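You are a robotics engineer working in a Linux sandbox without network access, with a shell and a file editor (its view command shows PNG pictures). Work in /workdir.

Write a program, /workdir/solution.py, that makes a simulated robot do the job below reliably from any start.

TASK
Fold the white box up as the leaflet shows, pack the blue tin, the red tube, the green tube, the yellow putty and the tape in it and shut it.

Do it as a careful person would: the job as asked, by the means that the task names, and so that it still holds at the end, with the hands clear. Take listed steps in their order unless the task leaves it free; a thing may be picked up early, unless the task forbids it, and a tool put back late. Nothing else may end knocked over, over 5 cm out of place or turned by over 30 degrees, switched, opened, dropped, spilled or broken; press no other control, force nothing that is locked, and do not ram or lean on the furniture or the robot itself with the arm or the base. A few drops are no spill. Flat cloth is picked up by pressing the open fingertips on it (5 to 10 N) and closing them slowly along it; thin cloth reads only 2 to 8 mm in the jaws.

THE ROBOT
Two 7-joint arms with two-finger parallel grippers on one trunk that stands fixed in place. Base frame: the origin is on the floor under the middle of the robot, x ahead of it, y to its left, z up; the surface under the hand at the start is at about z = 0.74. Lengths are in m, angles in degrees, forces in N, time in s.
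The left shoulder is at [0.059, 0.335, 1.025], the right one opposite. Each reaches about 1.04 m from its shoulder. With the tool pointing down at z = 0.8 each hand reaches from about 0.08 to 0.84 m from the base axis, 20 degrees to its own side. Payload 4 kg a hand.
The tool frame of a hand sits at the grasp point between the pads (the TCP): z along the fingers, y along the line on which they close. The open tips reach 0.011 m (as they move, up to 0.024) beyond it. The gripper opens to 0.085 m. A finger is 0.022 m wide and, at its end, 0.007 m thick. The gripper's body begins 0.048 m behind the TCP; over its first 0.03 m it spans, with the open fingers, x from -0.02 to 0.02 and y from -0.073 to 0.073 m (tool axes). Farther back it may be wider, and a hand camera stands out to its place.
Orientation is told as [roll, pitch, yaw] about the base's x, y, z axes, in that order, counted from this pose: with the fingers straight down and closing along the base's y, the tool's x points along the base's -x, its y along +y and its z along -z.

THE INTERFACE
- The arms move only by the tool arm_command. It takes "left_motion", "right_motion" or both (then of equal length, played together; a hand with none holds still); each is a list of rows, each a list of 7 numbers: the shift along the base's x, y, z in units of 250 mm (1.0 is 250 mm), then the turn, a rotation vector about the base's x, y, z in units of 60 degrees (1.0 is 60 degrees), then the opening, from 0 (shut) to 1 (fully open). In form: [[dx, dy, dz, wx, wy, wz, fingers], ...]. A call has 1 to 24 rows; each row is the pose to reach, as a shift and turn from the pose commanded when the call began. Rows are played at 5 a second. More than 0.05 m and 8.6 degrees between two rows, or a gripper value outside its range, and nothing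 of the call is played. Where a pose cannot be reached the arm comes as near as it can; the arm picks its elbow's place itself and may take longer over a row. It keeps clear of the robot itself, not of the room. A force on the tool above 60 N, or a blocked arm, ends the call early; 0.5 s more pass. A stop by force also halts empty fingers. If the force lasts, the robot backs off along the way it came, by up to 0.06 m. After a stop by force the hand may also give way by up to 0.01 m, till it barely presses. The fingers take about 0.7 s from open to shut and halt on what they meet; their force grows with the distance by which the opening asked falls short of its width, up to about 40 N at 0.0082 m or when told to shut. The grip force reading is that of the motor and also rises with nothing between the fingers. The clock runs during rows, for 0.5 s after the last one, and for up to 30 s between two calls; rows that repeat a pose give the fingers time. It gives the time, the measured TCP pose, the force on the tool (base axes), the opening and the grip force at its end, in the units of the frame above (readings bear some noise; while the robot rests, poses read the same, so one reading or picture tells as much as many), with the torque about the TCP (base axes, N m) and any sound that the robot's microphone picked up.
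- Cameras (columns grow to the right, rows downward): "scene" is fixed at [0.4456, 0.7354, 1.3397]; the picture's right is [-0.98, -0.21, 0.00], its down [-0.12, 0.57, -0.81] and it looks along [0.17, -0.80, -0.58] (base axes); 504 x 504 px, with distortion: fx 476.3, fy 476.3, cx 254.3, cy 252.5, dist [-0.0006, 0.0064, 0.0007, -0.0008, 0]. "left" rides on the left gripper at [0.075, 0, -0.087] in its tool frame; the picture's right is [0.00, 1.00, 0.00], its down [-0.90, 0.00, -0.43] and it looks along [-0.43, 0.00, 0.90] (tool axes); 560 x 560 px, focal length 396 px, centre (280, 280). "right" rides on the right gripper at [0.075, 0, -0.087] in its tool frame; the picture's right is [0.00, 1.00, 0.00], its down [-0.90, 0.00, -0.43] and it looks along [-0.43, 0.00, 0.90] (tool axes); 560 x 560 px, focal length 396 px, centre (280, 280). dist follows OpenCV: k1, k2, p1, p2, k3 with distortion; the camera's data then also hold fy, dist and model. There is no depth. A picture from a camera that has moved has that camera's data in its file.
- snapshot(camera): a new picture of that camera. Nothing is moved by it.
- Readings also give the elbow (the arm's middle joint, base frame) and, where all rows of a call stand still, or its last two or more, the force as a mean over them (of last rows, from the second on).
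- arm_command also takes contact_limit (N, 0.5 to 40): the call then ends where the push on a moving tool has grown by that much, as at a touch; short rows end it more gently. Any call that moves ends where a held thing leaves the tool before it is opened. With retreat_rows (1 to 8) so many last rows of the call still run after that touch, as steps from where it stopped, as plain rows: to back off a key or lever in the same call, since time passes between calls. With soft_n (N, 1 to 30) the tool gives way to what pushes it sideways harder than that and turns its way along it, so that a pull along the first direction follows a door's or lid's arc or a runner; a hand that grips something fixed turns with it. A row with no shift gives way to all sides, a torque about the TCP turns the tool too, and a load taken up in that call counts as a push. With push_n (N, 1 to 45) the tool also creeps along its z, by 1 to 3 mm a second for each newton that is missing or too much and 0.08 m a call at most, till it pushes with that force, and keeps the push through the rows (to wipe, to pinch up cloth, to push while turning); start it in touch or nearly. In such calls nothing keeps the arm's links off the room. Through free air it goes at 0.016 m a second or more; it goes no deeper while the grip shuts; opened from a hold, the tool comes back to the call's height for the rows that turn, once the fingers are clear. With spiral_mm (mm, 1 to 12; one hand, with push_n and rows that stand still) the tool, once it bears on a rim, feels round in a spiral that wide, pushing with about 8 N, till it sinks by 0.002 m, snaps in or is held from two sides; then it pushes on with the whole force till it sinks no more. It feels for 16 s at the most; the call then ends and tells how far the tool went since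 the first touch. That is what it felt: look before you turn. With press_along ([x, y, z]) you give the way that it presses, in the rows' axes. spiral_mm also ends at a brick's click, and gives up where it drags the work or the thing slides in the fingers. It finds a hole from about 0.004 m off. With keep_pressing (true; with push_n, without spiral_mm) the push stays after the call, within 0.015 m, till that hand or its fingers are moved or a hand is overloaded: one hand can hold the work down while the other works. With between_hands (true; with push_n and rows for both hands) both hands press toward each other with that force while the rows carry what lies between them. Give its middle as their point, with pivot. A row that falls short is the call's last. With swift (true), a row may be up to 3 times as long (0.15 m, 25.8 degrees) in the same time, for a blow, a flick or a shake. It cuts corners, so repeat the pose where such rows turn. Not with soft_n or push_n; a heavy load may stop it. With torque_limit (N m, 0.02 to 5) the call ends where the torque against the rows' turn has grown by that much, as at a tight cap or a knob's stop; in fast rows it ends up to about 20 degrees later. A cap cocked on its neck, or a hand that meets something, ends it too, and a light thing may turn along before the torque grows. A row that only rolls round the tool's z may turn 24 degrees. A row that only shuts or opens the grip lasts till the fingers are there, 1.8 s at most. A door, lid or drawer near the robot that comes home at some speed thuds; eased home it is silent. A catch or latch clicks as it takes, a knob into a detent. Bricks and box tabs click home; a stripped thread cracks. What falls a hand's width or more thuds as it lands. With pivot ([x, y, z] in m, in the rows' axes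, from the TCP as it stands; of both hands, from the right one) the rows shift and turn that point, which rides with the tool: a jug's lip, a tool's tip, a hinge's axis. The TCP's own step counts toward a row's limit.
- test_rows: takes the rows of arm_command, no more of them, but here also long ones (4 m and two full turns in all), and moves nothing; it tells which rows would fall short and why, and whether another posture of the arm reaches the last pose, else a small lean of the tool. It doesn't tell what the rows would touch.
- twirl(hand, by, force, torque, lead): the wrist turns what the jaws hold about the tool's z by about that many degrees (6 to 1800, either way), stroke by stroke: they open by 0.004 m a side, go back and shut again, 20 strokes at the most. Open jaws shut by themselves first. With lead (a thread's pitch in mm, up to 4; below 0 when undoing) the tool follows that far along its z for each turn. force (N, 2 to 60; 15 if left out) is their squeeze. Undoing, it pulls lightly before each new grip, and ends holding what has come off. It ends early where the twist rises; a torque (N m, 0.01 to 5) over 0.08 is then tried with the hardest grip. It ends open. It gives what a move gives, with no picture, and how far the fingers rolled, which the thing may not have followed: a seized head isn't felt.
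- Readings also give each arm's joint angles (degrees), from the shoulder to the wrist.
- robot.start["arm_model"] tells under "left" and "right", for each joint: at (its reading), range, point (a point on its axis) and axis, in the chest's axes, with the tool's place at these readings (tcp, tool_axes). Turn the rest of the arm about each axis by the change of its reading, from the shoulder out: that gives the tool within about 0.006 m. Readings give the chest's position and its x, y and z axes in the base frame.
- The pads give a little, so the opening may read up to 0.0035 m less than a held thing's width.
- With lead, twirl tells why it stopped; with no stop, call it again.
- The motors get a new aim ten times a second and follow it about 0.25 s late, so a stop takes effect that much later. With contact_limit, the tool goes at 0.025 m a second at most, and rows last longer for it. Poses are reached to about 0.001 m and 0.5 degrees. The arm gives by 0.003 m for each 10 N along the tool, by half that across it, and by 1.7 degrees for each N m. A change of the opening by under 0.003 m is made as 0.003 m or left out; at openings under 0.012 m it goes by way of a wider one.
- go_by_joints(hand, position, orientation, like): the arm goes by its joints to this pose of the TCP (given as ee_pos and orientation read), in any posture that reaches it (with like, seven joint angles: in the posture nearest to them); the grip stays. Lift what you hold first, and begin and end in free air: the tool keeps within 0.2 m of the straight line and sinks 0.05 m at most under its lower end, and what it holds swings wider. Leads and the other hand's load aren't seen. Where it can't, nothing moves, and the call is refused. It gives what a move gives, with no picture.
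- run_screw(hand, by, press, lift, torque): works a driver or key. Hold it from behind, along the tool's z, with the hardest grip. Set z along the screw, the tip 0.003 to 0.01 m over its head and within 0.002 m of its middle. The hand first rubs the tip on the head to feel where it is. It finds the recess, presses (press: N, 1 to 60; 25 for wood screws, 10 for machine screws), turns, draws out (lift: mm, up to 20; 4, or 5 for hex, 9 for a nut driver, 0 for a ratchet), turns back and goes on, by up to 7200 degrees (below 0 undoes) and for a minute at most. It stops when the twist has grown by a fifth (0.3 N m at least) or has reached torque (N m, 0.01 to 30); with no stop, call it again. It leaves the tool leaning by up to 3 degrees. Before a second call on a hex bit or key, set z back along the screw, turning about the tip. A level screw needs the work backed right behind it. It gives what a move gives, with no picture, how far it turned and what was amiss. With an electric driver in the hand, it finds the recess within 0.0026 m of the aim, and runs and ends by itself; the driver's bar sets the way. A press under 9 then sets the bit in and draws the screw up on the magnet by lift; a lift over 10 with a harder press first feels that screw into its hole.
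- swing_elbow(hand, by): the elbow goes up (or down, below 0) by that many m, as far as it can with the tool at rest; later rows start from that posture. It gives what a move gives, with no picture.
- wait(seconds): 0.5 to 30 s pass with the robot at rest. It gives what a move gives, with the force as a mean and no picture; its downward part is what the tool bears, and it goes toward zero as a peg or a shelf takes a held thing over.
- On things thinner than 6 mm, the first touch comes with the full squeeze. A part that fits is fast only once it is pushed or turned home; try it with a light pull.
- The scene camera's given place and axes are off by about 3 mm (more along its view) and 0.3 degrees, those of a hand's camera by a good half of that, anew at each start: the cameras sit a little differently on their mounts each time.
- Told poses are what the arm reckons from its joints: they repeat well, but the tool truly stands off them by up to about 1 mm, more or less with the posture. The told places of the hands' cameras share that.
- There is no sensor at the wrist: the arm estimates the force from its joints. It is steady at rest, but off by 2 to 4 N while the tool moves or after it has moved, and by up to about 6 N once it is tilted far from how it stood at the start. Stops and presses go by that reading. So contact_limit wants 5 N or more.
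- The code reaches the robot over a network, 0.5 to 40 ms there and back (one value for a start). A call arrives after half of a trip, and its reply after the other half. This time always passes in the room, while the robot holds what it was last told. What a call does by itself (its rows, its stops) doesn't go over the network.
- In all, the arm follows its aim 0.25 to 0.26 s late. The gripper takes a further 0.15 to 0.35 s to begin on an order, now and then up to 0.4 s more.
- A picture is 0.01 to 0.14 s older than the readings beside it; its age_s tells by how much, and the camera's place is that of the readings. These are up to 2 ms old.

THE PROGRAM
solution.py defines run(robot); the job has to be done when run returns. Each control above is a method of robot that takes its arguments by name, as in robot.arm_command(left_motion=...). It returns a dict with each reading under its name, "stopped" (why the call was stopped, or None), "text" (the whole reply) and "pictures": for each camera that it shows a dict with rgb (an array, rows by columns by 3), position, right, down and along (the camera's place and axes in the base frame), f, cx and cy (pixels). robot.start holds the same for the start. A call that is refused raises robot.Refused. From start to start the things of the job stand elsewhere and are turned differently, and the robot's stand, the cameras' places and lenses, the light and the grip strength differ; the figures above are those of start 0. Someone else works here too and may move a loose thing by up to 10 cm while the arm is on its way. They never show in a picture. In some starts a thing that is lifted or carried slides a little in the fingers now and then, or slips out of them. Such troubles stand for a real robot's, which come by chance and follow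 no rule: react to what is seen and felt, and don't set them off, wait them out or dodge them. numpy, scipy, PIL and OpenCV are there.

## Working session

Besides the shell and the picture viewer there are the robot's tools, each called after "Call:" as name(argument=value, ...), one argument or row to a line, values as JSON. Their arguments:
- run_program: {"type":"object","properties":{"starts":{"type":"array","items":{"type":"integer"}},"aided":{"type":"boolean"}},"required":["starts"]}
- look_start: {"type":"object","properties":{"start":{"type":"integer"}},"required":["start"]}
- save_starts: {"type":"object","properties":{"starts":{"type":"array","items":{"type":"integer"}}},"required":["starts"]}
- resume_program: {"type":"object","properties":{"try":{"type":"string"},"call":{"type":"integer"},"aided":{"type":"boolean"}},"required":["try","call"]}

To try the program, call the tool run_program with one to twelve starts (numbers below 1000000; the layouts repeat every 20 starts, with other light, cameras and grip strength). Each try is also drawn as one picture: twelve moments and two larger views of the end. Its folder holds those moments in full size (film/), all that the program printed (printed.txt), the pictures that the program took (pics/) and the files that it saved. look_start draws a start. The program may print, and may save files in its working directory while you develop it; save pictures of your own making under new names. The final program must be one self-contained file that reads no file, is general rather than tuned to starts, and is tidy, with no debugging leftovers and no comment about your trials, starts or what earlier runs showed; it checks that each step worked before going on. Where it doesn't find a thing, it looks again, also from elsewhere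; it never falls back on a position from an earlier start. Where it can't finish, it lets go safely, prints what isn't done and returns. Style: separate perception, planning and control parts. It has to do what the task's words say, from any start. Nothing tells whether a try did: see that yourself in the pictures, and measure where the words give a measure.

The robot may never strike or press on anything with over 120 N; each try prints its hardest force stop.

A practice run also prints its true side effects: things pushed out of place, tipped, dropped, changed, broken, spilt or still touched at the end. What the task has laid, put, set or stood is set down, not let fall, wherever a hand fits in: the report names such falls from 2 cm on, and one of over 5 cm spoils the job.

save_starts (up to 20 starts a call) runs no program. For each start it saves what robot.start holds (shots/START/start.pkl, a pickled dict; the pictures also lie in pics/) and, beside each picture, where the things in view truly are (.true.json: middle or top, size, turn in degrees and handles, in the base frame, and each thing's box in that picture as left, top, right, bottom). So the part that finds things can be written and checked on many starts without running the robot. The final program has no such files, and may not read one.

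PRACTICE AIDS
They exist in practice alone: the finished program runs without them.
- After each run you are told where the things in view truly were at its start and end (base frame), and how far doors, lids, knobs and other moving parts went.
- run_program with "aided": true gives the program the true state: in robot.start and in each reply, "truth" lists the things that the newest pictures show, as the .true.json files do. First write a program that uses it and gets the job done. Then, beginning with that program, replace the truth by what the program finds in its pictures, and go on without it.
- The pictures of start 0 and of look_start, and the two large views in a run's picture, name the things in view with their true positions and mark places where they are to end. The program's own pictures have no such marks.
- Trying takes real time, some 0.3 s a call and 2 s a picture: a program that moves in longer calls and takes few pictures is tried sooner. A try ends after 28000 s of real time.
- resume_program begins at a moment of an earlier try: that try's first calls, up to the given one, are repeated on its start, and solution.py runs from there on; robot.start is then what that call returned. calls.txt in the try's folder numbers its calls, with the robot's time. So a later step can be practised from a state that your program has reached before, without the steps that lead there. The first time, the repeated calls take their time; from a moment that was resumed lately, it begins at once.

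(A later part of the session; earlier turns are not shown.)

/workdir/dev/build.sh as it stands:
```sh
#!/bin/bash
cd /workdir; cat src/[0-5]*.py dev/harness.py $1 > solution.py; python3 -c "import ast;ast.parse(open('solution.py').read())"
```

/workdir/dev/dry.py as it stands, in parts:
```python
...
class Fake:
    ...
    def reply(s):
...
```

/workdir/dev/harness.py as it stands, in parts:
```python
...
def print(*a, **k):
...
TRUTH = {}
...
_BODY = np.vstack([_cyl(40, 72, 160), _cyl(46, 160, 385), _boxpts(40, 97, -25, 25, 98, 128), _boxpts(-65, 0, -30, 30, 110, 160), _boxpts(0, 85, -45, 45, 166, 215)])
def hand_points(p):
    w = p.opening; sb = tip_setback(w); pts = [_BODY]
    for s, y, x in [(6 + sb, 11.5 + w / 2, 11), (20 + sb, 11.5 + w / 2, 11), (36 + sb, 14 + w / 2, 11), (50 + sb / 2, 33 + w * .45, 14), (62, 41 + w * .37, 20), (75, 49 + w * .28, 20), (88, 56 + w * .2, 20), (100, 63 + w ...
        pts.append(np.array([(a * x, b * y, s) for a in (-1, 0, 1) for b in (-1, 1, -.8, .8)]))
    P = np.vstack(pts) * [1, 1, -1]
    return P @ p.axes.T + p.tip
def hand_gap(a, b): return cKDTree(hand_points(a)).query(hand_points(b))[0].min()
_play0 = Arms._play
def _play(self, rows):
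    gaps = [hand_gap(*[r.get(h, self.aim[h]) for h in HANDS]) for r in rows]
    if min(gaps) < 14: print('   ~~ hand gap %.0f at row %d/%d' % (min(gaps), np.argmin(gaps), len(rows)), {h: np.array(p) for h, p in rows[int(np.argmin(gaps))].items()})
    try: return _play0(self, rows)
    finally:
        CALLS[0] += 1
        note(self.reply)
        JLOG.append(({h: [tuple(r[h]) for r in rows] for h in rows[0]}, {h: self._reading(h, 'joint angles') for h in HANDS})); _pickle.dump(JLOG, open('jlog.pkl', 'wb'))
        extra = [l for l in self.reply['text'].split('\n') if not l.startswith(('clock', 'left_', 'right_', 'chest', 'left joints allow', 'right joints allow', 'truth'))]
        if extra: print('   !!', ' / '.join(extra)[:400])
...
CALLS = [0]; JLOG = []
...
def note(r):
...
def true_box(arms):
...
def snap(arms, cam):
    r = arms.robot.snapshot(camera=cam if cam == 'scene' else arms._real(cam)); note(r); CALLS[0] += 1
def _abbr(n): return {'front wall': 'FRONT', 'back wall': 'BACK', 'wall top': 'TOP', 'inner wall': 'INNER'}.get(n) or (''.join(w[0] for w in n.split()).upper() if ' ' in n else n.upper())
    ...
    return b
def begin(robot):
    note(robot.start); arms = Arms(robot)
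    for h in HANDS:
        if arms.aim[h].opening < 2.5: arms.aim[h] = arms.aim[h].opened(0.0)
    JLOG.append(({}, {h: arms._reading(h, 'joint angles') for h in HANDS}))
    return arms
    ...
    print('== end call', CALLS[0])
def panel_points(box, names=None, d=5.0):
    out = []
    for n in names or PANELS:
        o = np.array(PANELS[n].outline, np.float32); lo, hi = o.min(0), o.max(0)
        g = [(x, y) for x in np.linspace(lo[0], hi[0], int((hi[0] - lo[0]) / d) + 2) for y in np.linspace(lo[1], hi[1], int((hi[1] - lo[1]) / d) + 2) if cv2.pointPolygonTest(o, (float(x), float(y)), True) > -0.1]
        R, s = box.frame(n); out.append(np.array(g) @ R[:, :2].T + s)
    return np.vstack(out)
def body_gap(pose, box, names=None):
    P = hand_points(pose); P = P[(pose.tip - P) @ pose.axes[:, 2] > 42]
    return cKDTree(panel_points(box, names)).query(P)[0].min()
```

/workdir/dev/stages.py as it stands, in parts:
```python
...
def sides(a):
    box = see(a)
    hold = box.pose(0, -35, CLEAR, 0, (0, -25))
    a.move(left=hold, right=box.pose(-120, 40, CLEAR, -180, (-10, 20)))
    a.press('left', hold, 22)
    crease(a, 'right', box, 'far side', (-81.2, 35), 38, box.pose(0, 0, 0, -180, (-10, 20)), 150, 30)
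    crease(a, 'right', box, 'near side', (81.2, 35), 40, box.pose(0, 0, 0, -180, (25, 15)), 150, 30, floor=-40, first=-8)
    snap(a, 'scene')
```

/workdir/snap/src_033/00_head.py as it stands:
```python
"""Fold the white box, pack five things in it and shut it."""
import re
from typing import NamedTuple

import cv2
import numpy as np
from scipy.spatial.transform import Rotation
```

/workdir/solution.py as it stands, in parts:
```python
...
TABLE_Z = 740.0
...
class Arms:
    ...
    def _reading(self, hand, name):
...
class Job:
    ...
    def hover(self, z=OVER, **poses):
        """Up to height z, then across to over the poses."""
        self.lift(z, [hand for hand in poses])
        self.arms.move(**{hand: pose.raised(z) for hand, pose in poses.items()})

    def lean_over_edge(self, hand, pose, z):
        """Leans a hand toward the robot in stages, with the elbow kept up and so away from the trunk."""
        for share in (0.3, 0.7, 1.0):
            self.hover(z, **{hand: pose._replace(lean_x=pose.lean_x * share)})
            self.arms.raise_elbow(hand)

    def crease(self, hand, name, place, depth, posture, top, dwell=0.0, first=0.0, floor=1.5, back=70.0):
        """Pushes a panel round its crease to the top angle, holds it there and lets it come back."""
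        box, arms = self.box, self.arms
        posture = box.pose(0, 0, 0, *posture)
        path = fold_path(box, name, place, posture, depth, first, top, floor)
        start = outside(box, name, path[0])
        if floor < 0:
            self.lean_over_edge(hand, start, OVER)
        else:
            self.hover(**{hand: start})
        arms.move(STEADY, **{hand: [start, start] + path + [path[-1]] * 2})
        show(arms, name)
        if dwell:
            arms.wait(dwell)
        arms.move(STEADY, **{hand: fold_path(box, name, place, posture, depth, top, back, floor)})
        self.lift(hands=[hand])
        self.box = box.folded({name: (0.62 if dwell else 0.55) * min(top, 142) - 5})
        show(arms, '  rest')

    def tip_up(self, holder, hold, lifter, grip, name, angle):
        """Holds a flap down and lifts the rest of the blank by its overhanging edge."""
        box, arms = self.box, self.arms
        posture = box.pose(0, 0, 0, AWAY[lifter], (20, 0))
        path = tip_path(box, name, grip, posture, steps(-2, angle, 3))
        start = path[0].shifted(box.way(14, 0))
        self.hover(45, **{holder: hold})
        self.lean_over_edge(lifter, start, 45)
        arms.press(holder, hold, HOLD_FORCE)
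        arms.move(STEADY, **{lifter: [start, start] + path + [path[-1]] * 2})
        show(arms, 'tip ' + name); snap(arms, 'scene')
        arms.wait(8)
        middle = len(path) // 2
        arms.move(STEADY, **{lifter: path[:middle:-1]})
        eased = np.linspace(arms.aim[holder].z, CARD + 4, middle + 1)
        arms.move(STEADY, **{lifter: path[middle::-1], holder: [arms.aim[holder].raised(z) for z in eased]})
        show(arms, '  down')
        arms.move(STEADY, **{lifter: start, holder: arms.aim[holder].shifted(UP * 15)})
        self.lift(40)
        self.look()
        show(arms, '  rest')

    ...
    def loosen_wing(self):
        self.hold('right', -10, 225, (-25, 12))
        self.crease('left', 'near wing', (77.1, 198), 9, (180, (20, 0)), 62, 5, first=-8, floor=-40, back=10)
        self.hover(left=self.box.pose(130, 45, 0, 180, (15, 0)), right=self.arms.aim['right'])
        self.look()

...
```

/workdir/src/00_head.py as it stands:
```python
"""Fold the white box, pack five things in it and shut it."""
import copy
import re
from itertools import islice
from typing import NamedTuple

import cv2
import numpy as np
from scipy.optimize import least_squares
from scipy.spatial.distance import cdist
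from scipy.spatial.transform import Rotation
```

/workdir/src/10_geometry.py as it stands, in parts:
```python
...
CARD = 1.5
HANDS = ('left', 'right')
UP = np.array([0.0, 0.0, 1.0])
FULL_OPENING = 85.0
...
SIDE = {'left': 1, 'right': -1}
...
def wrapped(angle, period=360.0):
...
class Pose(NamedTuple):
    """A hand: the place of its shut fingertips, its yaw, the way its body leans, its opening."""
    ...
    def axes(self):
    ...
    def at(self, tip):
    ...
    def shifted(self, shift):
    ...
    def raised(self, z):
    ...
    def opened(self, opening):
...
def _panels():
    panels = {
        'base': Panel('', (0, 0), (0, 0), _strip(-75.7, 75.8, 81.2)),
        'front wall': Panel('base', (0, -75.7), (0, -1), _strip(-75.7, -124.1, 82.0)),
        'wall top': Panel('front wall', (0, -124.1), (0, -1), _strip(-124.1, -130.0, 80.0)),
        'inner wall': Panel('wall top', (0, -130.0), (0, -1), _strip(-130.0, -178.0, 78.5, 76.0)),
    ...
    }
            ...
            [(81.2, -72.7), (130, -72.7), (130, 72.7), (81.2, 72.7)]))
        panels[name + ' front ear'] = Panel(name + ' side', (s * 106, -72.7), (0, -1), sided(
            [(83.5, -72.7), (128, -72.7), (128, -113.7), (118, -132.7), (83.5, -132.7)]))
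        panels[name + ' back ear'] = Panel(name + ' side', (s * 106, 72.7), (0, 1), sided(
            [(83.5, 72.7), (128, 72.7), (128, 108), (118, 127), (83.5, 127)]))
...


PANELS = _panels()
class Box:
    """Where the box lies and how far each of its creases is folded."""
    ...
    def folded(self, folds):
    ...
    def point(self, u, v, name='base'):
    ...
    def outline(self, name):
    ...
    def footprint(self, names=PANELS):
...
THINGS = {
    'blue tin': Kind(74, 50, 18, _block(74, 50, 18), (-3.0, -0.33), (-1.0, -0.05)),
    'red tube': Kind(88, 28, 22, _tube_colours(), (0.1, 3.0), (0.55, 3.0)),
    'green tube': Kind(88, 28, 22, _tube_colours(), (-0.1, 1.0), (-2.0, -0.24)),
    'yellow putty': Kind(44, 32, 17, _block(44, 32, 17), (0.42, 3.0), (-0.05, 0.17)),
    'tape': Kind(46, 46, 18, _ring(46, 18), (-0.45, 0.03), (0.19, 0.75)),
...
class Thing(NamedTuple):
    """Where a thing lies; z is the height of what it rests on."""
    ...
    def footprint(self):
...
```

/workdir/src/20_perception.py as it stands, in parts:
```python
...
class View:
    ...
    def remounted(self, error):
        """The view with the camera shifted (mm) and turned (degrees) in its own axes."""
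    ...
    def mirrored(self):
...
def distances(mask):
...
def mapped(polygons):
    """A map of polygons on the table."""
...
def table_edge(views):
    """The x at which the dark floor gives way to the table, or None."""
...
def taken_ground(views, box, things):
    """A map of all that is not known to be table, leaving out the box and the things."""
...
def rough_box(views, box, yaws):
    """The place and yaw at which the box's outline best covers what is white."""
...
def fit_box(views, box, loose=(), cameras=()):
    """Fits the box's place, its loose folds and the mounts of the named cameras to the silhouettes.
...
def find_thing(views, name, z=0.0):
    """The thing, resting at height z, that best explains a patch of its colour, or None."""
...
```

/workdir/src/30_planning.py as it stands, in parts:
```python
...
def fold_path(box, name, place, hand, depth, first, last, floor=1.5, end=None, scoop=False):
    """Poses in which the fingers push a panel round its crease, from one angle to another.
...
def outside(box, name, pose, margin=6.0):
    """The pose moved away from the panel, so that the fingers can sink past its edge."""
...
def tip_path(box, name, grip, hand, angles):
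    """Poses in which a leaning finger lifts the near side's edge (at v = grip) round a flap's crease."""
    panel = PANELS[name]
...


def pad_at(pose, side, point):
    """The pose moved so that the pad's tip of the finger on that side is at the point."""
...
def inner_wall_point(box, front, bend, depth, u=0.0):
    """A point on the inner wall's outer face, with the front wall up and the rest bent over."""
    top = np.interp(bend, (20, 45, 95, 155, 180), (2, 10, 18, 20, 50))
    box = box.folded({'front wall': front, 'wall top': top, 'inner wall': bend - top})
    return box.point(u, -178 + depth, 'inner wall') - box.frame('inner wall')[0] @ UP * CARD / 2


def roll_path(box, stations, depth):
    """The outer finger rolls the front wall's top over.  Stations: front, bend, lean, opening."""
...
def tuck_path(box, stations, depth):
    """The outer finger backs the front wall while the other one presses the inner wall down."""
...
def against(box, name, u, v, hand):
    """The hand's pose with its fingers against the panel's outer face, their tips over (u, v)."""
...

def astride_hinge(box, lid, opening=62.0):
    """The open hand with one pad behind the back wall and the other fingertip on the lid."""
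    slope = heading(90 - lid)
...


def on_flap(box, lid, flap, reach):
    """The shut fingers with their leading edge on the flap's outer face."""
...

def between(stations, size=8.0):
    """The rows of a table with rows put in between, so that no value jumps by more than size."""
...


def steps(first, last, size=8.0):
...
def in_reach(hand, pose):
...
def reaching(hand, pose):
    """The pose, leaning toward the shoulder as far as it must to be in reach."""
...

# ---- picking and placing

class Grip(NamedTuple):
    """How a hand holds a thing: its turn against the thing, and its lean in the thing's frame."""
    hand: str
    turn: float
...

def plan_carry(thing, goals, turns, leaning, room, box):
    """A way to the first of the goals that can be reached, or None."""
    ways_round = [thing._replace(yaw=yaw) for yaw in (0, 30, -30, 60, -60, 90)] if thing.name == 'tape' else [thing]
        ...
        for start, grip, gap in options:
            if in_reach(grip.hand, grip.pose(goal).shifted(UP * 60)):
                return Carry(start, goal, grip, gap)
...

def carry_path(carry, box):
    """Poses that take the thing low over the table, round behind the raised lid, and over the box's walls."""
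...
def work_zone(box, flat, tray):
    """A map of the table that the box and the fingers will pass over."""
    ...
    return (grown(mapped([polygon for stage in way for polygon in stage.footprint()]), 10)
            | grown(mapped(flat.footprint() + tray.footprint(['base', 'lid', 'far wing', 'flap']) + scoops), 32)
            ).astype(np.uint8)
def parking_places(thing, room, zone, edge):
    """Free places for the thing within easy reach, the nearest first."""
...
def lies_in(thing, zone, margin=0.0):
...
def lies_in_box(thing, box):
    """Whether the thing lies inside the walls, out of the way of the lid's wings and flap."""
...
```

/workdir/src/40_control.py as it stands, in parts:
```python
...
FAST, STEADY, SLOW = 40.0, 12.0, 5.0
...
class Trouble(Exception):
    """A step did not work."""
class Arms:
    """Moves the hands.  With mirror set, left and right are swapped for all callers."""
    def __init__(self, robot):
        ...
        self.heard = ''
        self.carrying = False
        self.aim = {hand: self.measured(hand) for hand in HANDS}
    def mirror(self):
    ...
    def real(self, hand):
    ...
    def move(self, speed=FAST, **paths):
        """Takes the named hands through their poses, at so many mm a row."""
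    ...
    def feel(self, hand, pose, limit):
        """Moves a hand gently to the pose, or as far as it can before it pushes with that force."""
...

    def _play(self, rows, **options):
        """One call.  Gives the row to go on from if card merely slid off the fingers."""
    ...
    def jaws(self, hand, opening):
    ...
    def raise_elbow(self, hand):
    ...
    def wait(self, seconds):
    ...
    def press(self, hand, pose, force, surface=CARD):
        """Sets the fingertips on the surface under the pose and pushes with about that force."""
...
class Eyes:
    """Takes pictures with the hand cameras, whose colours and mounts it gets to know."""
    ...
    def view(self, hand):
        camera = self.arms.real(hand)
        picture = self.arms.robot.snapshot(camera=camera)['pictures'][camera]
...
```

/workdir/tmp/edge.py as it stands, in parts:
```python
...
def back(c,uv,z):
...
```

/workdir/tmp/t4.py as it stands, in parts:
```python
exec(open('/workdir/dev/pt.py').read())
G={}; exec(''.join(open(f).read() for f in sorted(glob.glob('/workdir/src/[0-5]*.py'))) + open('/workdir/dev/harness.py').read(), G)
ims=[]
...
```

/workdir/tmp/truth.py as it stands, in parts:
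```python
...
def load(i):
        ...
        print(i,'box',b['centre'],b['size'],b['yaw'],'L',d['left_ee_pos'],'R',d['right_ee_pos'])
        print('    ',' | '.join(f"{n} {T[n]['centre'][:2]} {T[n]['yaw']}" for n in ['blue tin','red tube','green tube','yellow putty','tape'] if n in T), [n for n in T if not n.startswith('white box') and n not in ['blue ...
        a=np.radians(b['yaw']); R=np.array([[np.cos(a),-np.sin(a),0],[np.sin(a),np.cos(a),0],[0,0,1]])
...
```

```bash
cd /workdir; python3 - <<'E'
import sys; sys.path.insert(0,'tmp')
from truth import load
for i in range(20):
    b=load(i)['white box']; print(i,[round(c*1000) for c in b['centre'][:2]],round(b['yaw']),end=' | ')
E
cat > src/50_job.py <<'E'
# ======================================================================================
# The job.  It is written for a lid that lies to the robot's right; else it is mirrored.
# ======================================================================================

OVER, OVER_LID, LOOKING = 75.0, 170.0, 260.0
HOLD_FORCE = 24.0
AWAY = {'left': 180.0, 'right': -180.0}
OTHER = {'left': 'right', 'right': 'left'}
STATIONS = [(470, 260, 330, 0, -12), (440, 260, 300, 180, 0), (470, 430, 330, 0, -12), (440, 430, 300, 180, 0),
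            (540, 130, 300, 0, -20), (440, 130, 300, 180, 0)]


class Bench:
    """What is known of the table, the ways to find it out, and the small moves over it."""

    def __init__(self, robot):
        self.arms = Arms(robot)
        self.eyes = Eyes(self.arms)
        self.box = None
        self.edge = None
        self.ground = None
        self.things = {}
        self.views = []

    @property
    def flat_stand(self):
        return Box(self.edge + 92, 15, 180)

    @property
    def tray_stand(self):
        return Box(self.edge + 108, 85, 180)

    def lift(self, z=OVER, hands=HANDS):
        aim = self.arms.aim
        low = [hand for hand in hands if aim[hand].z < z - 1]
        if any(aim[hand].z < OVER for hand in low):
            self.arms.move(STEADY, **{hand: aim[hand].raised(min(z, max(aim[hand].z, OVER))) for hand in low})
        if low and z > OVER:
            self.arms.move(**{hand: reaching(hand, aim[hand].raised(z)) for hand in low})

    def hover(self, z=OVER, **poses):
        """Up to height z, then across to over the poses."""
        self.lift(min(z, OVER_LID), list(poses))
        self.arms.move(**{hand: reaching(hand, pose.raised(z)) for hand, pose in poses.items()})

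    def lean_over_edge(self, hand, pose, z):
        """Leans a hand toward the robot in stages, with the elbow kept up and so away from the trunk."""
        for share in (0.3, 0.7, 1.0):
            self.hover(z, **{hand: pose._replace(lean_x=pose.lean_x * share)})
            self.arms.raise_elbow(hand)

    def hold(self, hand, u, v, lean):
        pose = self.box.pose(u, v, 0, AWAY[hand], lean)
        self.hover(**{hand: pose})
        self.arms.press(hand, pose, HOLD_FORCE)

    def views_from(self, x, y, z, yaw, lean):
        self.hover(z, **{hand: Pose(x, y * SIDE[hand], z, yaw * SIDE[hand], lean, 0, FULL_OPENING) for hand in HANDS})
        return self.eyes.views()

    def views_of_box(self):
        box = self.box
        self.hover(LOOKING, left=box.pose(-25, -75, 0, 180, (0, 0), FULL_OPENING),
                   right=box.pose(25, 185, 0, -180, (10, 0), FULL_OPENING))
        for hand in HANDS:
            self.arms.raise_elbow(hand)
        return self.eyes.views()

    def survey(self):
        """Finds the table's edge, the blank, the things and the free ground, and the cameras' errors."""
        views = []
        for count, station in enumerate(STATIONS, 1):
            views += self.views_from(*station)
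            if count < 2:
                continue
            self.box, _, share = fit_box(views, rough_box(views, Box(500, 0, 0), range(0, 360, 5)))
            if share > 0.4 and table_edge(views[2::4] + views[3::4]) and all(find_thing(views, name) for name in THINGS):
                break
        else:
            raise Trouble('the blank, the edge of the table or one of the things is not to be seen')
        if abs(wrapped(self.box.yaw)) < 90:
            self.arms.mirror()
            self.box = Box(self.box.x, -self.box.y, 180 - self.box.yaw)
            views = [view.mirrored() for view in views]
        views += self.views_of_box()
        self.box, self.eyes.mounts, _ = fit_box(views, self.box, cameras=HANDS)
        views = [view.remounted(self.eyes.mounts[view.camera]) for view in views]
        self.edge = table_edge([view for view in views if view.axes[1, 0] < 0])
        self.things = {name: find_thing(views, name) for name in THINGS}
        self.ground = taken_ground(views, self.box, self.things.values())

    def look(self):
        """Finds the box and its folds anew, and any loose thing that is in sight."""
        self.views = self.views_of_box()
        box = rough_box(self.views, self.box, self.box.yaw + np.arange(-24, 25, 4))
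        self.box, _, share = fit_box(self.views, box)
        if share < 0.4:
            raise Trouble('the box is not to be seen')
        for name in THINGS:
            self.things[name] = find_thing(self.views, name) or self.things[name]

    def search(self, name):
        for station in STATIONS:
            thing = find_thing(self.views_from(*station), name)
            if thing:
                self.things[name] = thing
                return
        raise Trouble(f'the {name} is not to be seen')


class Carrying(Bench):
    """Picking and placing."""

    @property
    def zone(self):
        return work_zone(self.box, self.flat_stand, self.tray_stand)

    def room_round(self, name):
        """A map of the distance from anything but the thing itself."""
        walls = self.box.footprint([panel for panel in PANELS if self.box.outline(panel)[:, 2].max() > 10])
        return distances(self.ground | mapped(walls + [self.things[other].footprint() for other in THINGS if other != name]))

    def parking_plan(self, name):
        thing, room = self.things[name], self.room_round(name)
        turns = (0, 90, 180, 270) if name == 'yellow putty' else (0, 180)
        return plan_carry(thing, parking_places(thing, room, self.zone, self.edge), turns, True, room, self.box)

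    def packing_plan(self, name):
        return plan_packing(self.things[name], self.room_round(name), self.box)

    def look_closely(self, hand, pose, name):
        """Finds a thing from right over the pose."""
        self.arms.move(**{hand: [reaching(hand, pose.opened(FULL_OPENING).raised(100))] * 2})
        return find_thing([self.eyes.view(hand)], name, self.things[name].z)

    def approach(self, name, planner):
        """Brings a hand over the thing and gives the plan for it as it is seen from there, or None."""
        for _ in range(5):
            carry = planner(name)
            if not carry:
                return None
            hand, pose = carry.grip.hand, carry.grip.pose(carry.thing)
            self.hover(OVER_LID, **{OTHER[hand]: Pose(self.edge + 110, -470 * SIDE[hand], 0, -AWAY[hand], 0, 0, FULL_OPENING)})
            self.hover(OVER_LID, **{hand: pose.opened(FULL_OPENING)})
            self.arms.raise_elbow(hand)
            thing = self.look_closely(hand, pose, name)
            if not thing:
                self.search(name)
                continue
            self.things[name] = thing
            carry = planner(name)
            if carry and carry.grip.hand == hand and np.linalg.norm(np.subtract(carry.grip.pose(carry.thing), pose)[:4]) < 40:
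                return carry
        raise Trouble(f'the {name} does not stay where it was seen')

    def pick(self, carry):
        arms, hand = self.arms, carry.grip.hand
        pose, width = carry.grip.pose(carry.thing, carry.gap), carry.grip.width(carry.thing)
        arms.move(**{hand: [pose.shifted(-pose.axes[:, 2] * 60), pose.shifted(-pose.axes[:, 2] * 28)]})
        if arms.feel(hand, pose, 10) > 4:
            raise Trouble(f'the fingers did not get past the {carry.thing.name}')
        arms.jaws(hand, width - 12)
        if abs(arms.width(hand) - width) > 6:
            raise Trouble(f'the {carry.thing.name} is not in the jaws')
        arms.carrying = hand

    def set_down(self, carry):
        arms, hand = self.arms, carry.grip.hand
        width = arms.width(hand)
        path = [pose.opened(arms.aim[hand].opening) for pose in carry_path(carry, self.box)]
        goal = carry.grip.pose(carry.goal).opened(arms.aim[hand].opening)
        arms.move(STEADY, **{hand: path[0]})
        arms.move(25.0, **{hand: path + [goal.shifted(UP * 28)]})
        if arms.width(hand) < width - 5:
            raise Trouble(f'the {carry.thing.name} slipped out')
        short = arms.feel(hand, goal.shifted(-UP * 0.5), 8)
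        arms.carrying = None
        arms.jaws(hand, min(arms.width(hand) + 6, FULL_OPENING))
        self.things[carry.thing.name] = carry.goal._replace(z=carry.goal.z + (short if short > 9 else 0.0))
        self.lift(OVER, [hand])
        return goal

    def carry(self, name, planner):
        """Takes a thing where the planner wants it and looks at it there.  False if there is no plan."""
        carry = self.approach(name, planner)
        if not carry:
            return False
        self.pick(carry)
        goal = self.set_down(carry)
        self.things[name] = self.look_closely(carry.grip.hand, goal, name) or self.things[name]
        return True

    def clear_zone(self):
        """Moves the things out of the way that lie where the box is to be folded."""
        for _ in range(2 * len(THINGS)):
            zone = self.zone
            names = [name for name, thing in self.things.items() if lies_in(thing, zone)]
            if not any(self.carry(name, self.parking_plan) for name in names):
                return

    def pack(self, name):
        for _ in range(3):
            if not self.carry(name, self.packing_plan) and not self.carry(name, self.parking_plan):
                break
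            if lies_in_box(self.things[name], self.box):
                return
        raise Trouble(f'the {name} is not in the box')


class Folding(Carrying):
    """The folds."""

    def slide_to_edge(self):
        """Drags the blank until its near side overhangs the table's edge."""
        spots = {'left': (-20, -30, (-5, -5)), 'right': (-20, 200, (-5, 5))}
        goal = self.flat_stand
        for _ in range(6):
            self.clear_zone()
            box = self.box
            miss = np.array([goal.x - box.x, goal.y - box.y, wrapped(goal.yaw - box.yaw)])
            if (np.abs(miss) < [7, 25, 2.5]).all():
                return
            poses = {hand: reaching(hand, box.pose(u, v, 0, AWAY[hand], lean)) for hand, (u, v, lean) in spots.items()}
            self.hover(**poses)
            for hand in HANDS:
                self.arms.press(hand, poses[hand], 8)
            aim = Box(*np.array([box.x, box.y, box.yaw]) + 1.15 * miss)
            self.arms.move(STEADY, **{hand: self.arms.aim[hand].at([*aim.point(u, v)[:2], self.arms.aim[hand].z])._replace(
                yaw=self.arms.aim[hand].yaw + 1.15 * miss[2]) for hand, (u, v, _) in spots.items()})
            self.box = Box(goal.x, goal.y, goal.yaw, box.folds)
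            self.look()
        raise Trouble('the blank does not come to the edge of the table')

    def crease(self, hand, name, place, depth, posture, top, dwell, first=0.0, floor=1.5, back=70.0):
        """Pushes a panel round its crease to the top angle, holds it there and lets it come back."""
        box, arms = self.box, self.arms
        posture = box.pose(0, 0, 0, *posture)
        path = fold_path(box, name, place, posture, depth, first, top, floor)
        start = outside(box, name, path[0])
        if floor < 0:
            self.lean_over_edge(hand, start, OVER)
        else:
            self.hover(**{hand: start})
        arms.move(STEADY, **{hand: [start, start] + path + [path[-1]] * 2})
        arms.wait(dwell)
        arms.move(STEADY, **{hand: fold_path(box, name, place, posture, depth, top, back, floor)})
        self.lift(hands=[hand])
        self.box = box.folded({name: rest_angle(top)})

    def tip_up(self, holder, hold, lifter, grip, name, angle):
        """Holds a flap down and lifts the rest of the blank by its overhanging edge."""
        box, arms = self.box, self.arms
        posture = box.pose(0, 0, 0, AWAY[lifter], (20, 0))
        path = tip_path(box, name, grip, posture, steps(-2, angle, 3))
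        start = path[0].shifted(box.way(14, 0))
        self.hover(**{holder: hold, lifter: start._replace(lean_x=0.0)})
        self.lean_over_edge(lifter, start, 45)
        arms.press(holder, hold, HOLD_FORCE)
        arms.move(STEADY, **{lifter: [start, start] + path + [path[-1]] * 2})
        arms.wait(8)
        middle = len(path) // 2
        arms.move(STEADY, **{lifter: path[:middle:-1]})
        eased = np.linspace(arms.aim[holder].z, CARD + 4, middle + 1)
        arms.move(STEADY, **{lifter: path[middle::-1], holder: [arms.aim[holder].raised(z) for z in eased]})
        arms.move(STEADY, **{lifter: start, holder: arms.aim[holder].shifted(UP * 15)})
        self.box = box.folded({name: rest_angle(angle)})

    def scoop(self, hand, name, end, depth, top):
        """Pushes a low edge up and round with the pad of the leaning hand's outer finger.  Gives the path."""
        box, outward = self.box, PANELS[name].outward
        posture = box.pose(0, 0, 0, AWAY[hand], (0, 33 * outward[1]), 44)
        path = fold_path(box, name, PANELS[name].hinge, posture, depth, 0, top, end=end, scoop=True)
        start = path[0].shifted(box.way(*outward) * 12)
        self.hover(**{hand: start})
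        self.arms.move(STEADY, **{hand: [start, start] + path + path[-1:]})
        return path

    # ---- A flat edge gives the fingers no hold: these steps bend four creases so that the edges stand off the table.

    def loosen_wing(self):
        self.hover(left=self.box.pose(130, 45, 0, 180), right=self.box.pose(-10, 225, 0, -180, (-25, 12)))
        self.hold('right', -10, 225, (-25, 12))
        self.crease('left', 'near wing', (77.1, 198), 9, (180, (20, 0)), 62, 5, first=-8, floor=-40, back=10)
        self.hover(left=self.box.pose(130, 45, 0, 180, (15, 0)))

    def loosen_far_side(self):
        self.tip_up('right', self.box.pose(-98, 126, 0, -180, (2, 0), FULL_OPENING), 'left', 45, 'far side', 58)

    def loosen_flap(self):
        self.tip_up('right', self.box.pose(0, 277, 0, -180, (-10, 0)), 'left', 45, 'flap', 55)

    def loosen_inner_wall(self):
        self.tip_up('left', self.box.pose(0, -141, 0, 180, (-10, 0)), 'right', 30, 'inner wall', 58)

    # ---- the leaflet's steps

    def fold_sides(self):
        self.hover(left=self.box.pose(-12, -50, 0, 180, (-22, -12)), right=self.box.pose(130, 120, 0, -180))
        self.hold('left', -12, -50, (-22, -12))
        self.crease('right', 'near side', (81.2, 10), 10, (-180, (20, 0)), 147, 30, first=-8, floor=-40)
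        self.hover(left=self.box.pose(5, -40, 0, 180, (0, -22)), right=self.box.pose(40, 120, 0, -180, (0, 15)))
        self.hold('left', 5, -40, (0, -22))
        self.crease('right', 'far side', (-81.2, 40), 10, (-180, (-6, 18)), 147, 30)

    def sweep_ear(self, hand, name, sign, lean):
        self.crease(hand, name, (sign * 96, np.sign(lean) * 72.7), 16, (AWAY[hand], (-2, lean)), 145, 8, first=-12)

    def fold_ears(self):
        self.hover(left=self.box.pose(5, -40, 0, 180, (0, -22)), right=self.box.pose(-100, 160, 0, -180))
        self.hold('left', 5, -40, (0, -22))
        for side, sign in (('far', -1), ('near', 1)):
            self.sweep_ear('right', side + ' back ear', sign, 5)
        self.hover(left=self.box.pose(0, -120, 0, 180, (-10, -8)), right=self.box.pose(0, 30, 0, -180, (-5, 33)))
        self.hold('right', 0, 30, (-5, 33))
        for side, sign in (('far', -1), ('near', 1)):
            self.sweep_ear('left', side + ' front ear', sign, -3)

    def roll_front(self):
        """Raises the front wall and bends its top and the inner wall over."""
        box, arms = self.box, self.arms
        self.hover(left=box.pose(0, -180, 0, 180, (0, -33), 44), right=box.pose(0, 30, 0, -180, (-5, 33)))
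        self.hold('right', 0, 30, (-5, 33))
        self.scoop('left', 'front wall', 'inner wall', 14, 40)
        stations = [(30, 40, -33, 40), (60, 45, -33, 30), (80, 50, -30, 24), (80, 70, -25, 20), (82, 95, -20, 0),
                    (84, 120, -10, 0), (84, 140, 0, 0), (84, 155, 5, 0)]
        for pair in zip(stations, stations[1:]):
            arms.move(STEADY, left=roll_path(box, pair, 11))
        arms.wait(5)
        arms.move(STEADY, left=roll_path(box, [stations[-1], (80, 120, -10, 0), (70, 100, -15, 0), (55, 80, -20, 0)], 11))
        self.lift(115, ['left'])
        self.box = box.folded({'front wall': 50, 'wall top': 25, 'inner wall': 67})

    def tuck_front(self):
        """Pinches the inner wall down against the front wall and presses its tabs into their slots."""
        box, arms = self.box, self.arms
        stations = [(50, 85, -25), (75, 90, -15), (88, 100, -5), (90, 130, 0), (90, 160, 0), (90, 178, 0)]
        self.hover(115, left=tuck_path(box, stations[:1], 15)[0])
        for pair in zip(stations, stations[1:]):
            path = tuck_path(box, pair, 15)
            arms.move(STEADY, left=path + path[-1:])
        pinch = arms.aim['left'].opened(0)
        loose = pinch.opened(12.5).shifted(box.way(0, 1.5) + UP * 2)
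        top = box.pose(52, -71, 0, -180, (20, 0))
        self.hover(right=box.pose(52, 0, 0, -180, (15, 20)))
        self.hover(right=top)
        arms.move(SLOW, left=[loose] * 4)
        arms.heard = ''
        arms.move(3.0, right=[top.raised(46)] * 2)
        for _ in range(3):
            arms.move(SLOW, left=[pinch] * 4)
            arms.move(SLOW, left=[loose] * 4)
            if 'click' in arms.heard:
                break
        self.lift(hands=['right'])
        self.hover(right=box.pose(20, 200, 0, -180))
        arms.jaws('left', 25)
        self.box = box.folded(dict.fromkeys(['front wall', 'wall top', 'inner wall', 'near side', 'far side',
                                             'near front ear', 'far front ear'], 90))

    def shift_tray(self):
        """Takes the tray by its front wall to where the hands have room all round the lid."""
        arms, goal = self.arms, self.tray_stand
        grip = self.box.pose(-42, -72.8, 24, 180, (-22, 0), 25)
        self.hover(left=grip)
        arms.move(STEADY, left=[grip] + [grip.opened(0)] * 3)
        arms.move(STEADY, left=goal.pose(-42, -72.8, 24, 180, (-22, 0), 0))
        arms.jaws('left', 25)
        self.box = Box(goal.x, goal.y, goal.yaw, self.box.folds)

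    def fold_back(self):
        self.hover(left=self.box.pose(0, 10, 0, 180, (0, -22)), right=self.box.pose(0, 320, 0, -180, (0, 33), 44))
        self.hold('left', 0, 10, (0, -22))
        path = self.scoop('right', 'back wall', 'flap', 18, 103)
        way_back = path[:len(path) // 3:-3]
        self.arms.move(STEADY, right=way_back + [way_back[-1].shifted(self.box.way(0, 40))])
        self.lift(hands=['left'])

    def fold_lid_flaps(self):
        """Presses the lid back down to the table and folds its wings and its flap."""
        box, arms = self.box, self.arms
        hold = box.pose(0, 138, 0, 180, (-3, -24))
        path = [hold.at(box.folded({'back wall': back, 'lid': 0}).point(0, 140, 'lid') + UP * 6) for back in steps(75, 0)]
        self.hover(left=path[0])
        arms.move(STEADY, left=path)
        arms.press('left', hold, HOLD_FORCE)
        self.box = box.folded({'back wall': 0, 'lid': 0})
        self.crease('right', 'near wing', (77.1, 210), 9, (-180, (4, 9)), 148, 15)
        self.crease('right', 'far wing', (-77.1, 225), 9, (-180, (-4, 18)), 143, 15)
        way = self.scoop('right', 'flap', 'flap', 10, 105)
        arms.move(STEADY, right=way[:len(way) // 3:-1])
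        self.hover(right=box.pose(0, 340, 0, -180, (0, 20)))
        arms.move(STEADY, left=path[::-1])
        self.box = self.box.folded({'back wall': 24, 'lid': 7, 'flap': 52})

    def shut_lid(self):
        box, arms = self.box, self.arms
        stop = against(box, 'front wall', 0, -105, box.pose(0, 0, 0, 270, (0, -35)))
        stations = [(12, 0, 122, 38), (50, 0, 120, 35), (90, 0, 105, 32), (90, 15, 90, 30), (90, 32, 70, 28),
                    (90, 45, 58, 28), (90, 60, 55, 26)]
        path = [behind_lid(box, *row) for row in between(stations, 5)]
        ready = {'left': stop.shifted(box.way(0, -20)), 'right': path[0].shifted(box.way(0, 60))}
        self.hover(OVER_LID, **ready)
        arms.move(**ready)
        arms.move(STEADY, left=stop, right=path[0])
        arms.move(STEADY, right=path)
        arms.move(STEADY, right=[pad_at(path[-1].opened(opening), box.way(0, -1), path[-1].tip)
                                 for opening in steps(0, 68, 5)] + [astride_hinge(box, 61)] * 2)
        start, away = on_flap(box, 64, 36, 22), stop.shifted(box.way(0, -45))
        arms.move(STEADY, left=[away, away.raised(start.z + 10), start.shifted(UP * 10), start])
        arms.move(STEADY, right=[astride_hinge(box, 65)] * 2)
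        arms.move(SLOW, left=[on_flap(box, 65, flap, 22) for flap in (*steps(40, 108), 108)])
        for lid, flap in ((70, 107), (74, 105), (78, 102)):
            arms.move(SLOW, left=[on_flap(box, lid, flap, 22)] * 2, right=[astride_hinge(box, lid)] * 2)
        arms.move(SLOW, left=arms.aim['left'].shifted(box.way(0, -20) + UP * 10))
        for lid in (84, 88, 90):
            arms.move(SLOW, right=[astride_hinge(box, lid)] * 2)
        arms.move(STEADY, right=arms.aim['right'].shifted(box.way(0, 6) + UP * 4))
        self.box = Box(box.x, box.y, box.yaw, dict.fromkeys(box.folds, 90))
E
python3 - <<'E'
import re
p='/workdir/src/30_planning.py'; s=open(p).read()
s=s.replace('''def astride_hinge(''','''def behind_lid(box, back, lid, reach, lean):
    """The shut fingers against the lid's outer face, so far from its hinge."""
    hand = box.pose(0, 0, 0, -180, (0, lean))
    return against(box.folded({'back wall': back, 'lid': lid}), 'lid', 0, 124.3 + reach, hand)


def astride_hinge(''')
s=s.replace('''def between(stations''','''def rest_angle(top):
    """Where a crease comes to rest after it was held at the top angle."""
    return 0.62 * min(top, 146) - 5


def between(stations''')
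s=s.replace('''def carry_path(''','''def plan_packing(thing, room, box):
    """A way to the thing's place in the box, or None.  The tubes' caps point away from the robot."""
    x, y, _ = box.point(*SLOTS[thing.name])
    goals = [Thing(thing.name, x, y, box.yaw - spin, CARD) for spin in ((180,) if 'tube' in thing.name else (180, 0))]
    turns = (90, 270) if thing.name == 'blue tin' else (0, 180)
    return plan_carry(thing, goals, turns, False, room, box,
                      lambda hand, pose: 75 < pose.yaw * SIDE[hand] < 195)


def carry_path(''')
s=s.replace('''def plan_carry(thing, goals, turns, leaning, room, box):
    """A way to the first of the goals that can be reached, or None."""''','''def plan_carry(thing, goals, turns, leaning, room, box, suits=lambda hand, pose: True):
    """A way to the first of the goals that can be reached with the hand in a pose that suits, or None."""''')
s=s.replace('''            if in_reach(grip.hand, grip.pose(goal).shifted(UP * 60)):''','''            if in_reach(grip.hand, grip.pose(goal).shifted(UP * 60)) and suits(grip.hand, grip.pose(goal)):''')
s=s.replace('''# ---- picking and placing
''','''# ---- picking and placing

SLOTS = {'blue tin': (18, -35), 'red tube': (22, 17), 'green tube': (22, 55), 'yellow putty': (-49, 39), 'tape': (-47, -21)}

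''')
open(p,'w').write(s)
p='/workdir/src/40_control.py'; s=open(p).read()
s=s.replace("self.carrying = False","self.carrying = None")
open(p,'w').write(s)
E
```

```text
0 [667, 48] 143 | 1 [513, 52] -168 | 2 [392, -35] -1 | 3 [568, -62] -171 | 4 [531, 71] 169 | 5 [448, 220] 152 | 6 [415, 98] -170 | 7 [566, 66] 173 | 8 [557, 173] 159 | 9 [435, 39] -179 | 10 [415, 78] 145 | 11 [557, -8] 179 | 12 [611, -1] 150 | 13 [551, 40] -177 | 14 [505, 94] 133 | 15 [675, 8] 143 | 16 [551, 129] -18 | 17 [536, 29] -163 | 18 [580, 115] 166 | 19 [426, -9] -152 | 
```

```bash
cd /workdir; df -h . | tail -1; cat tmp/rect.py | head -20; ls runs/034_start20/pics; cat >> src/50_job.py <<'E'


class Job(Folding):
    """The steps in their order, each one checked and, if need be, done again."""

    def let_go(self):
        """Sets down what a hand holds, and takes the hands off the work."""
        arms, hand = self.arms, self.arms.carrying
        arms.carrying = None
        if hand and arms.width(hand) > arms.aim[hand].opening + 5:
            arms.feel(hand, arms.aim[hand].raised(4), 8)
        arms.move(SLOW, **{hand: [pose.opened(min(arms.width(hand) + 12, FULL_OPENING))] * 3 for hand, pose in arms.aim.items()})
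        self.lift(OVER_LID)

    def attempt(self, *steps, tries=3):
        for left in range(tries, 0, -1):
            try:
                for step in steps:
                    step()
                return
            except Trouble:
                self.let_go()
                if left == 1:
                    raise
                self.look()

    def stages(self):
        yield 'find the blank and the things', [self.survey]
        for loosen in (self.loosen_wing, self.loosen_far_side, self.loosen_flap, self.loosen_inner_wall):
            yield 'bend the creases', [self.slide_to_edge, loosen, self.look]
        yield 'fold the sides up', [self.slide_to_edge, self.fold_sides, self.look]
        yield 'fold the ears in', [self.fold_ears, self.look]
        yield 'fold the front wall', [self.roll_front, self.tuck_front, self.look]
        yield 'move the tray', [self.clear_zone, self.shift_tray, self.look]
        yield 'fold the back wall, the wings and the flap', [self.fold_back, self.fold_lid_flaps, self.look]
        for name in THINGS:
            yield f'pack the {name}', [partial(self.pack, name)]
        yield 'shut the lid', [self.look, self.shut_lid, self.look]


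def run(robot):
    job = Job(robot)
    stages = list(job.stages())
    for done, (_, steps) in enumerate(stages):
        try:
            job.attempt(*steps)
        except (Trouble, robot.Refused) as trouble:
            print(f'Stopped: {trouble}.  Not done:', ', '.join(dict.fromkeys(title for title, _ in stages[done:])))
            return
    print('The box is folded, packed and shut.')
E
sed -i 's/^from itertools import islice/from functools import partial\nfrom itertools import islice/' src/00_head.py
python3 - <<'E'
p='/workdir/dev/harness.py'; s=open(p).read()
s=s.replace('def hand_points(p):','def full_hand(p):').replace('cKDTree(hand_points(a)).query(hand_points(b))','cKDTree(full_hand(a)).query(full_hand(b))').replace('P = hand_points(pose);','P = full_hand(pose);')
s=s.replace('def _play(self, rows):','def _play(self, rows, **options):').replace('_play0(self, rows)','_play0(self, rows, **options)').replace('arms._real','arms.real')
s=s.replace("""        JLOG.append(({h: [tuple(r[h]) for r in rows] for h in rows[0]}, {h: self._reading(h, 'joint angles') for h in HANDS})); _pickle.dump(JLOG, open('jlog.pkl', 'wb'))\n""","")
s=s.replace("        CALLS[0] += 1\n        note(self.reply)\n","")
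s=s.replace("r = arms.robot.snapshot(camera=cam if cam == 'scene' else arms.real(cam)); note(r); CALLS[0] += 1","arms.robot.snapshot(camera=cam if cam == 'scene' else arms.real(cam))")
i=s.index('def begin(robot):'); j=s.index('def panel_points')
s=s[:i]+s[j:]
s+='''
class Spy:
    """counts calls, notes truth"""
    def __init__(s, robot): s._r = robot; s.start = robot.start; s.Refused = robot.Refused; note(robot.start); s.npic = 0
    def __getattr__(s, n):
        f = getattr(s._r, n)
        def g(**k):
            r = f(**k); CALLS[0] += 1; note(r)
            if n == 'snapshot': s.npic += 1
            return r
        return g
LOOKS = []; STATES = {}; STEP = ['']; OPT = dict(fix=True, stop=None, verbose=False)
def true_thing(arms, n):
    t = TRUTH[n]; c = np.array(t['centre']) * arms.flip * 1000
    return Thing(n, c[0], c[1], t.get('yaw', 0) * arms.flip[1], c[2] - TABLE_Z)
_view0 = Eyes.view
def _view(self, hand):
    v = _view0(self, hand); v.call = CALLS[0]; return v
Eyes.view = _view
def record(job, kind, views, **k):
    LOOKS.append(dict(kind=kind, step=STEP[0], calls=[v.call for v in views], cameras=[v.camera for v in views], flip=job.arms.flip, table=dict(job.eyes.table), mounts=dict(job.eyes.mounts), truth=copy.deepcopy(TRUTH), **k))
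    _pickle.dump(LOOKS, open('looks.pkl', 'wb'))
def bx(b): return (b.x, b.y, b.yaw, dict(b.folds))
def fmt_folds(b, t): return ' '.join('%s=%.0f%s' % (_abbr(n), a, '(%.0f)' % b.folds[n] if abs(b.folds[n] - a) > 5 else '') for n, a in t.folds.items() if abs(a) > 0.9 or abs(b.folds[n]) > 5)
_look0 = Bench.look
def _look(self, *a, **k):
    before = self.box; err = None; t0 = _time.process_time()
    try: out = _look0(self, *a, **k)
    except Trouble as e: err = e
    if not TRUTH:
        if err: raise err
        print('  look', np.array(bx(self.box)[:3]), {_abbr(n): round(a) for n, a in self.box.folds.items() if a}); record(self, 'box', self.views, before=bx(before), found=bx(self.box)); return out
    t = true_box(self.arms); b = self.box; d = np.array([b.x - t.x, b.y - t.y, wrapped(b.yaw - t.yaw)])
    record(self, 'box', self.views, before=bx(before), found=bx(b), true=bx(t))
    bad = err or np.abs(d).max() > 3
    print('  look%s true %.0f %.0f %.1f/%g err' % (' BAD %s' % err if bad else '', t.x - self.edge, t.y, t.yaw, t.tilt), d, fmt_folds(b, t), 't=%.0f' % self.arms.reply['clock'])
    if bad and OPT['fix']: self.box = Box(t.x, t.y, t.yaw, b.folds)
    elif err: raise err
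    return None if err else out
Bench.look = _look
def thing_err(job, th):
    if not th: return 'None'
    if th.name not in TRUTH: return '%.0f %.0f %.0f' % th[1:4]
    t = true_thing(job.arms, th.name)
    return '%.0f %.0f %.0f z%.0f err %.1f %.1f %.0f' % (t.x, t.y, t.yaw, t.z, th.x - t.x, th.y - t.y, 0 if th.name == 'tape' else wrapped(th.yaw - t.yaw, 360 if 'tube' in th.name else 180))
_close0 = Carrying.look_closely
def _close(self, hand, pose, name):
    seen = []; v0 = self.eyes.view
    self.eyes.view = lambda h: seen.append(v0(h)) or seen[-1]
    try: th = _close0(self, hand, pose, name)
    finally: del self.eyes.view
    record(self, 'thing', seen, name=name, found=th and tuple(th), box=bx(self.box))
    print('    close', hand, name, thing_err(self, th)); return th
Carrying.look_closely = _close
_survey0 = Bench.survey
def _survey(self):
    _survey0(self); b = self.box
    if TRUTH: t = true_box(self.arms); print('  survey flip', self.arms.flip[1], 'box', np.array(bx(t)[:3]), 'err', np.array([b.x - t.x, b.y - t.y, wrapped(b.yaw - t.yaw)]), 'edge %.1f' % self.edge)
    print('   ', ' | '.join(n[:1] + ' ' + thing_err(self, th) for n, th in self.things.items()))
Bench.survey = _survey
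def save_state(job):
    STATES[CALLS[0]] = dict(flip=job.arms.flip, aim={h: tuple(p) for h, p in job.arms.aim.items()}, table=job.eyes.table, mounts=job.eyes.mounts, box=job.box and bx(job.box), edge=job.edge,
                            ground=None if job.ground is None else np.packbits(job.ground), things={n: t and tuple(t) for n, t in job.things.items()}, truth=copy.deepcopy(TRUTH))
    _pickle.dump(STATES, open('states.pkl', 'wb'))
def restore(robot, st):
    job = Job(Spy(robot)); a = job.arms; a.flip = st['flip']; a.aim = {h: Pose(*p) for h, p in st['aim'].items()}
    job.eyes.table, job.eyes.mounts, job.box, job.edge = st['table'], st['mounts'], Box(*st['box']), st['edge']
    job.ground = np.unpackbits(st['ground']).reshape(MAP_SIZE[::-1].astype(int)); job.things = {n: Thing(*t) for n, t in st['things'].items()}
    for n, t in st['truth'].items(): TRUTH.setdefault(n, t)
    return job
class Stop(Exception): pass
def _wrap(cls, n, state=True):
    f = getattr(cls, n)
    def g(self, *a, **k):
        if n == OPT['stop']: raise Stop
        if state: print('==', n, *[x for x in a if isinstance(x, str)], 'call', CALLS[0]); STEP[0] = n; save_state(self)
        try: return f(self, *a, **k)
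        except Trouble as e:
            if not getattr(e, 'told', 0): e.told = 1; print('  TROUBLE in', n, ':', str(e)[:300], 'call', CALLS[0], {h: np.array(p) for h, p in self.arms.aim.items()}); snap(self.arms, 'scene')
            raise
    setattr(cls, n, g)
for _n in 'loosen_wing loosen_far_side loosen_flap loosen_inner_wall fold_sides fold_ears roll_front tuck_front shift_tray fold_back fold_lid_flaps pack shut_lid'.split(): _wrap(Job, _n)
for _n in 'survey slide_to_edge clear_zone let_go'.split(): _wrap(Job, _n, False)
_pick0 = Carrying.pick
def _pick(self, c):
    print('    carry', c.thing.name, c.grip.hand, 'turn', c.grip.turn, 'lean', np.array(c.grip.lean), 'gap', c.gap, 'to', np.array(c.goal[1:4]), 'call', CALLS[0]); _pick0(self, c); print('    width %.1f' % self.arms.width(c.grip.hand))
Carrying.pick = _pick
_run0 = run
def run(robot):
    t0 = _time.time()
    try: _run0(Spy(robot))
    except Stop: pass
    print('== end call', CALLS[0], 'real %.0f cpu %.0f' % (_time.time() - t0, _time.process_time()))
'''
open(p,'w').write(s)
E
echo "" > dev/e0.py; dev/build.sh dev/e0.py; python3 -c "
import os; os.chdir('/workdir/tmp'); exec(open('/workdir/solution.py').read())"; python3 -m pyflakes src/50_job.py 2>/dev/null | head -1; which pyflakes flake8 pylint
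```

```text
/dev/vda        252G  1.7G   80G   3% /
import json, numpy as np, cv2
def loadpic(path):
    d=json.load(open(path+'.json')); d['rgb']=cv2.cvtColor(cv2.imread(path+'.png'),cv2.COLOR_BGR2RGB); return d
def project(c,P):
    Q=P-np.array(c['position']); z=Q@np.array(c['along']); x=Q@np.array(c['right'])/z; y=Q@np.array(c['down'])/z
    if 'dist' in c:
        k1,k2,p1,p2,k3=c['dist']; r2=x*x+y*y; k=1+k1*r2+k2*r2*r2+k3*r2**3
        x,y=x*k+2*p1*x*y+p2*(r2+2*x*x), y*k+p1*(r2+2*y*y)+2*p2*x*y
    return np.stack([c['f']*x+c['cx'],c.get('fy',c['f'])*y+c['cy']],-1)
if __name__=='__main__':
    c=loadpic('runs/002_start9/pics/013_right')
    a=np.radians(-178.9); R=np.array([[np.cos(a),-np.sin(a),0],[np.sin(a),np.cos(a),0],[0,0,1]])
    s=3.5
    v,u=np.meshgrid(np.arange(-190,320,1/s),np.arange(-145,145,1/s))
    P=np.stack([u/1000,v/1000,0*u],-1)@R.T+[0.435,0.039,0.7415]
    m=(project(c,P)-0.5).astype(np.float32)
    im=cv2.remap(c['rgb'],m[...,0],m[...,1],cv2.INTER_CUBIC)
    im=np.clip(im*1.6,0,255).astype(np.uint8)
    for y in range(-190,320,10):
        for x in range(-140,145,10):
000_left.json
000_left.png
000_right.json
000_right.png
000_scene.json
000_scene.png
002_left.json
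002_left.png
003_right.json
003_right.png
004_scene.json
004_scene.png
007_left.json
007_left.png
008_right.json
008_right.pngwhich: no pyflakes in (/usr/local/sbin:/usr/local/bin:/usr/sbin:/usr/bin:/sbin:/bin)
which: no flake8 in (/usr/local/sbin:/usr/local/bin:/usr/sbin:/usr/bin:/sbin:/bin)
which: no pylint in (/usr/local/sbin:/usr/local/bin:/usr/sbin:/usr/bin:/sbin:/bin)
```

```bash
cd /workdir; wc -l solution.py src/*; tail -12 solution.py
```

```text
  1607 solution.py
    14 src/00_head.py
   224 src/10_geometry.py
   278 src/20_perception.py
   305 src/30_planning.py
   148 src/40_control.py
   468 src/50_job.py
  3044 total
for _n in 'survey slide_to_edge clear_zone let_go'.split(): _wrap(Job, _n, False)
_pick0 = Carrying.pick
def _pick(self, c):
    print('    carry', c.thing.name, c.grip.hand, 'turn', c.grip.turn, 'lean', np.array(c.grip.lean), 'gap', c.gap, 'to', np.array(c.goal[1:4]), 'call', CALLS[0]); _pick0(self, c); print('    width %.1f' % self.arms.width(c.grip.hand))
Carrying.pick = _pick
_run0 = run
def run(robot):
    t0 = _time.time()
    try: _run0(Spy(robot))
    except Stop: pass
    print('== end call', CALLS[0], 'real %.0f cpu %.0f' % (_time.time() - t0, _time.process_time()))
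```

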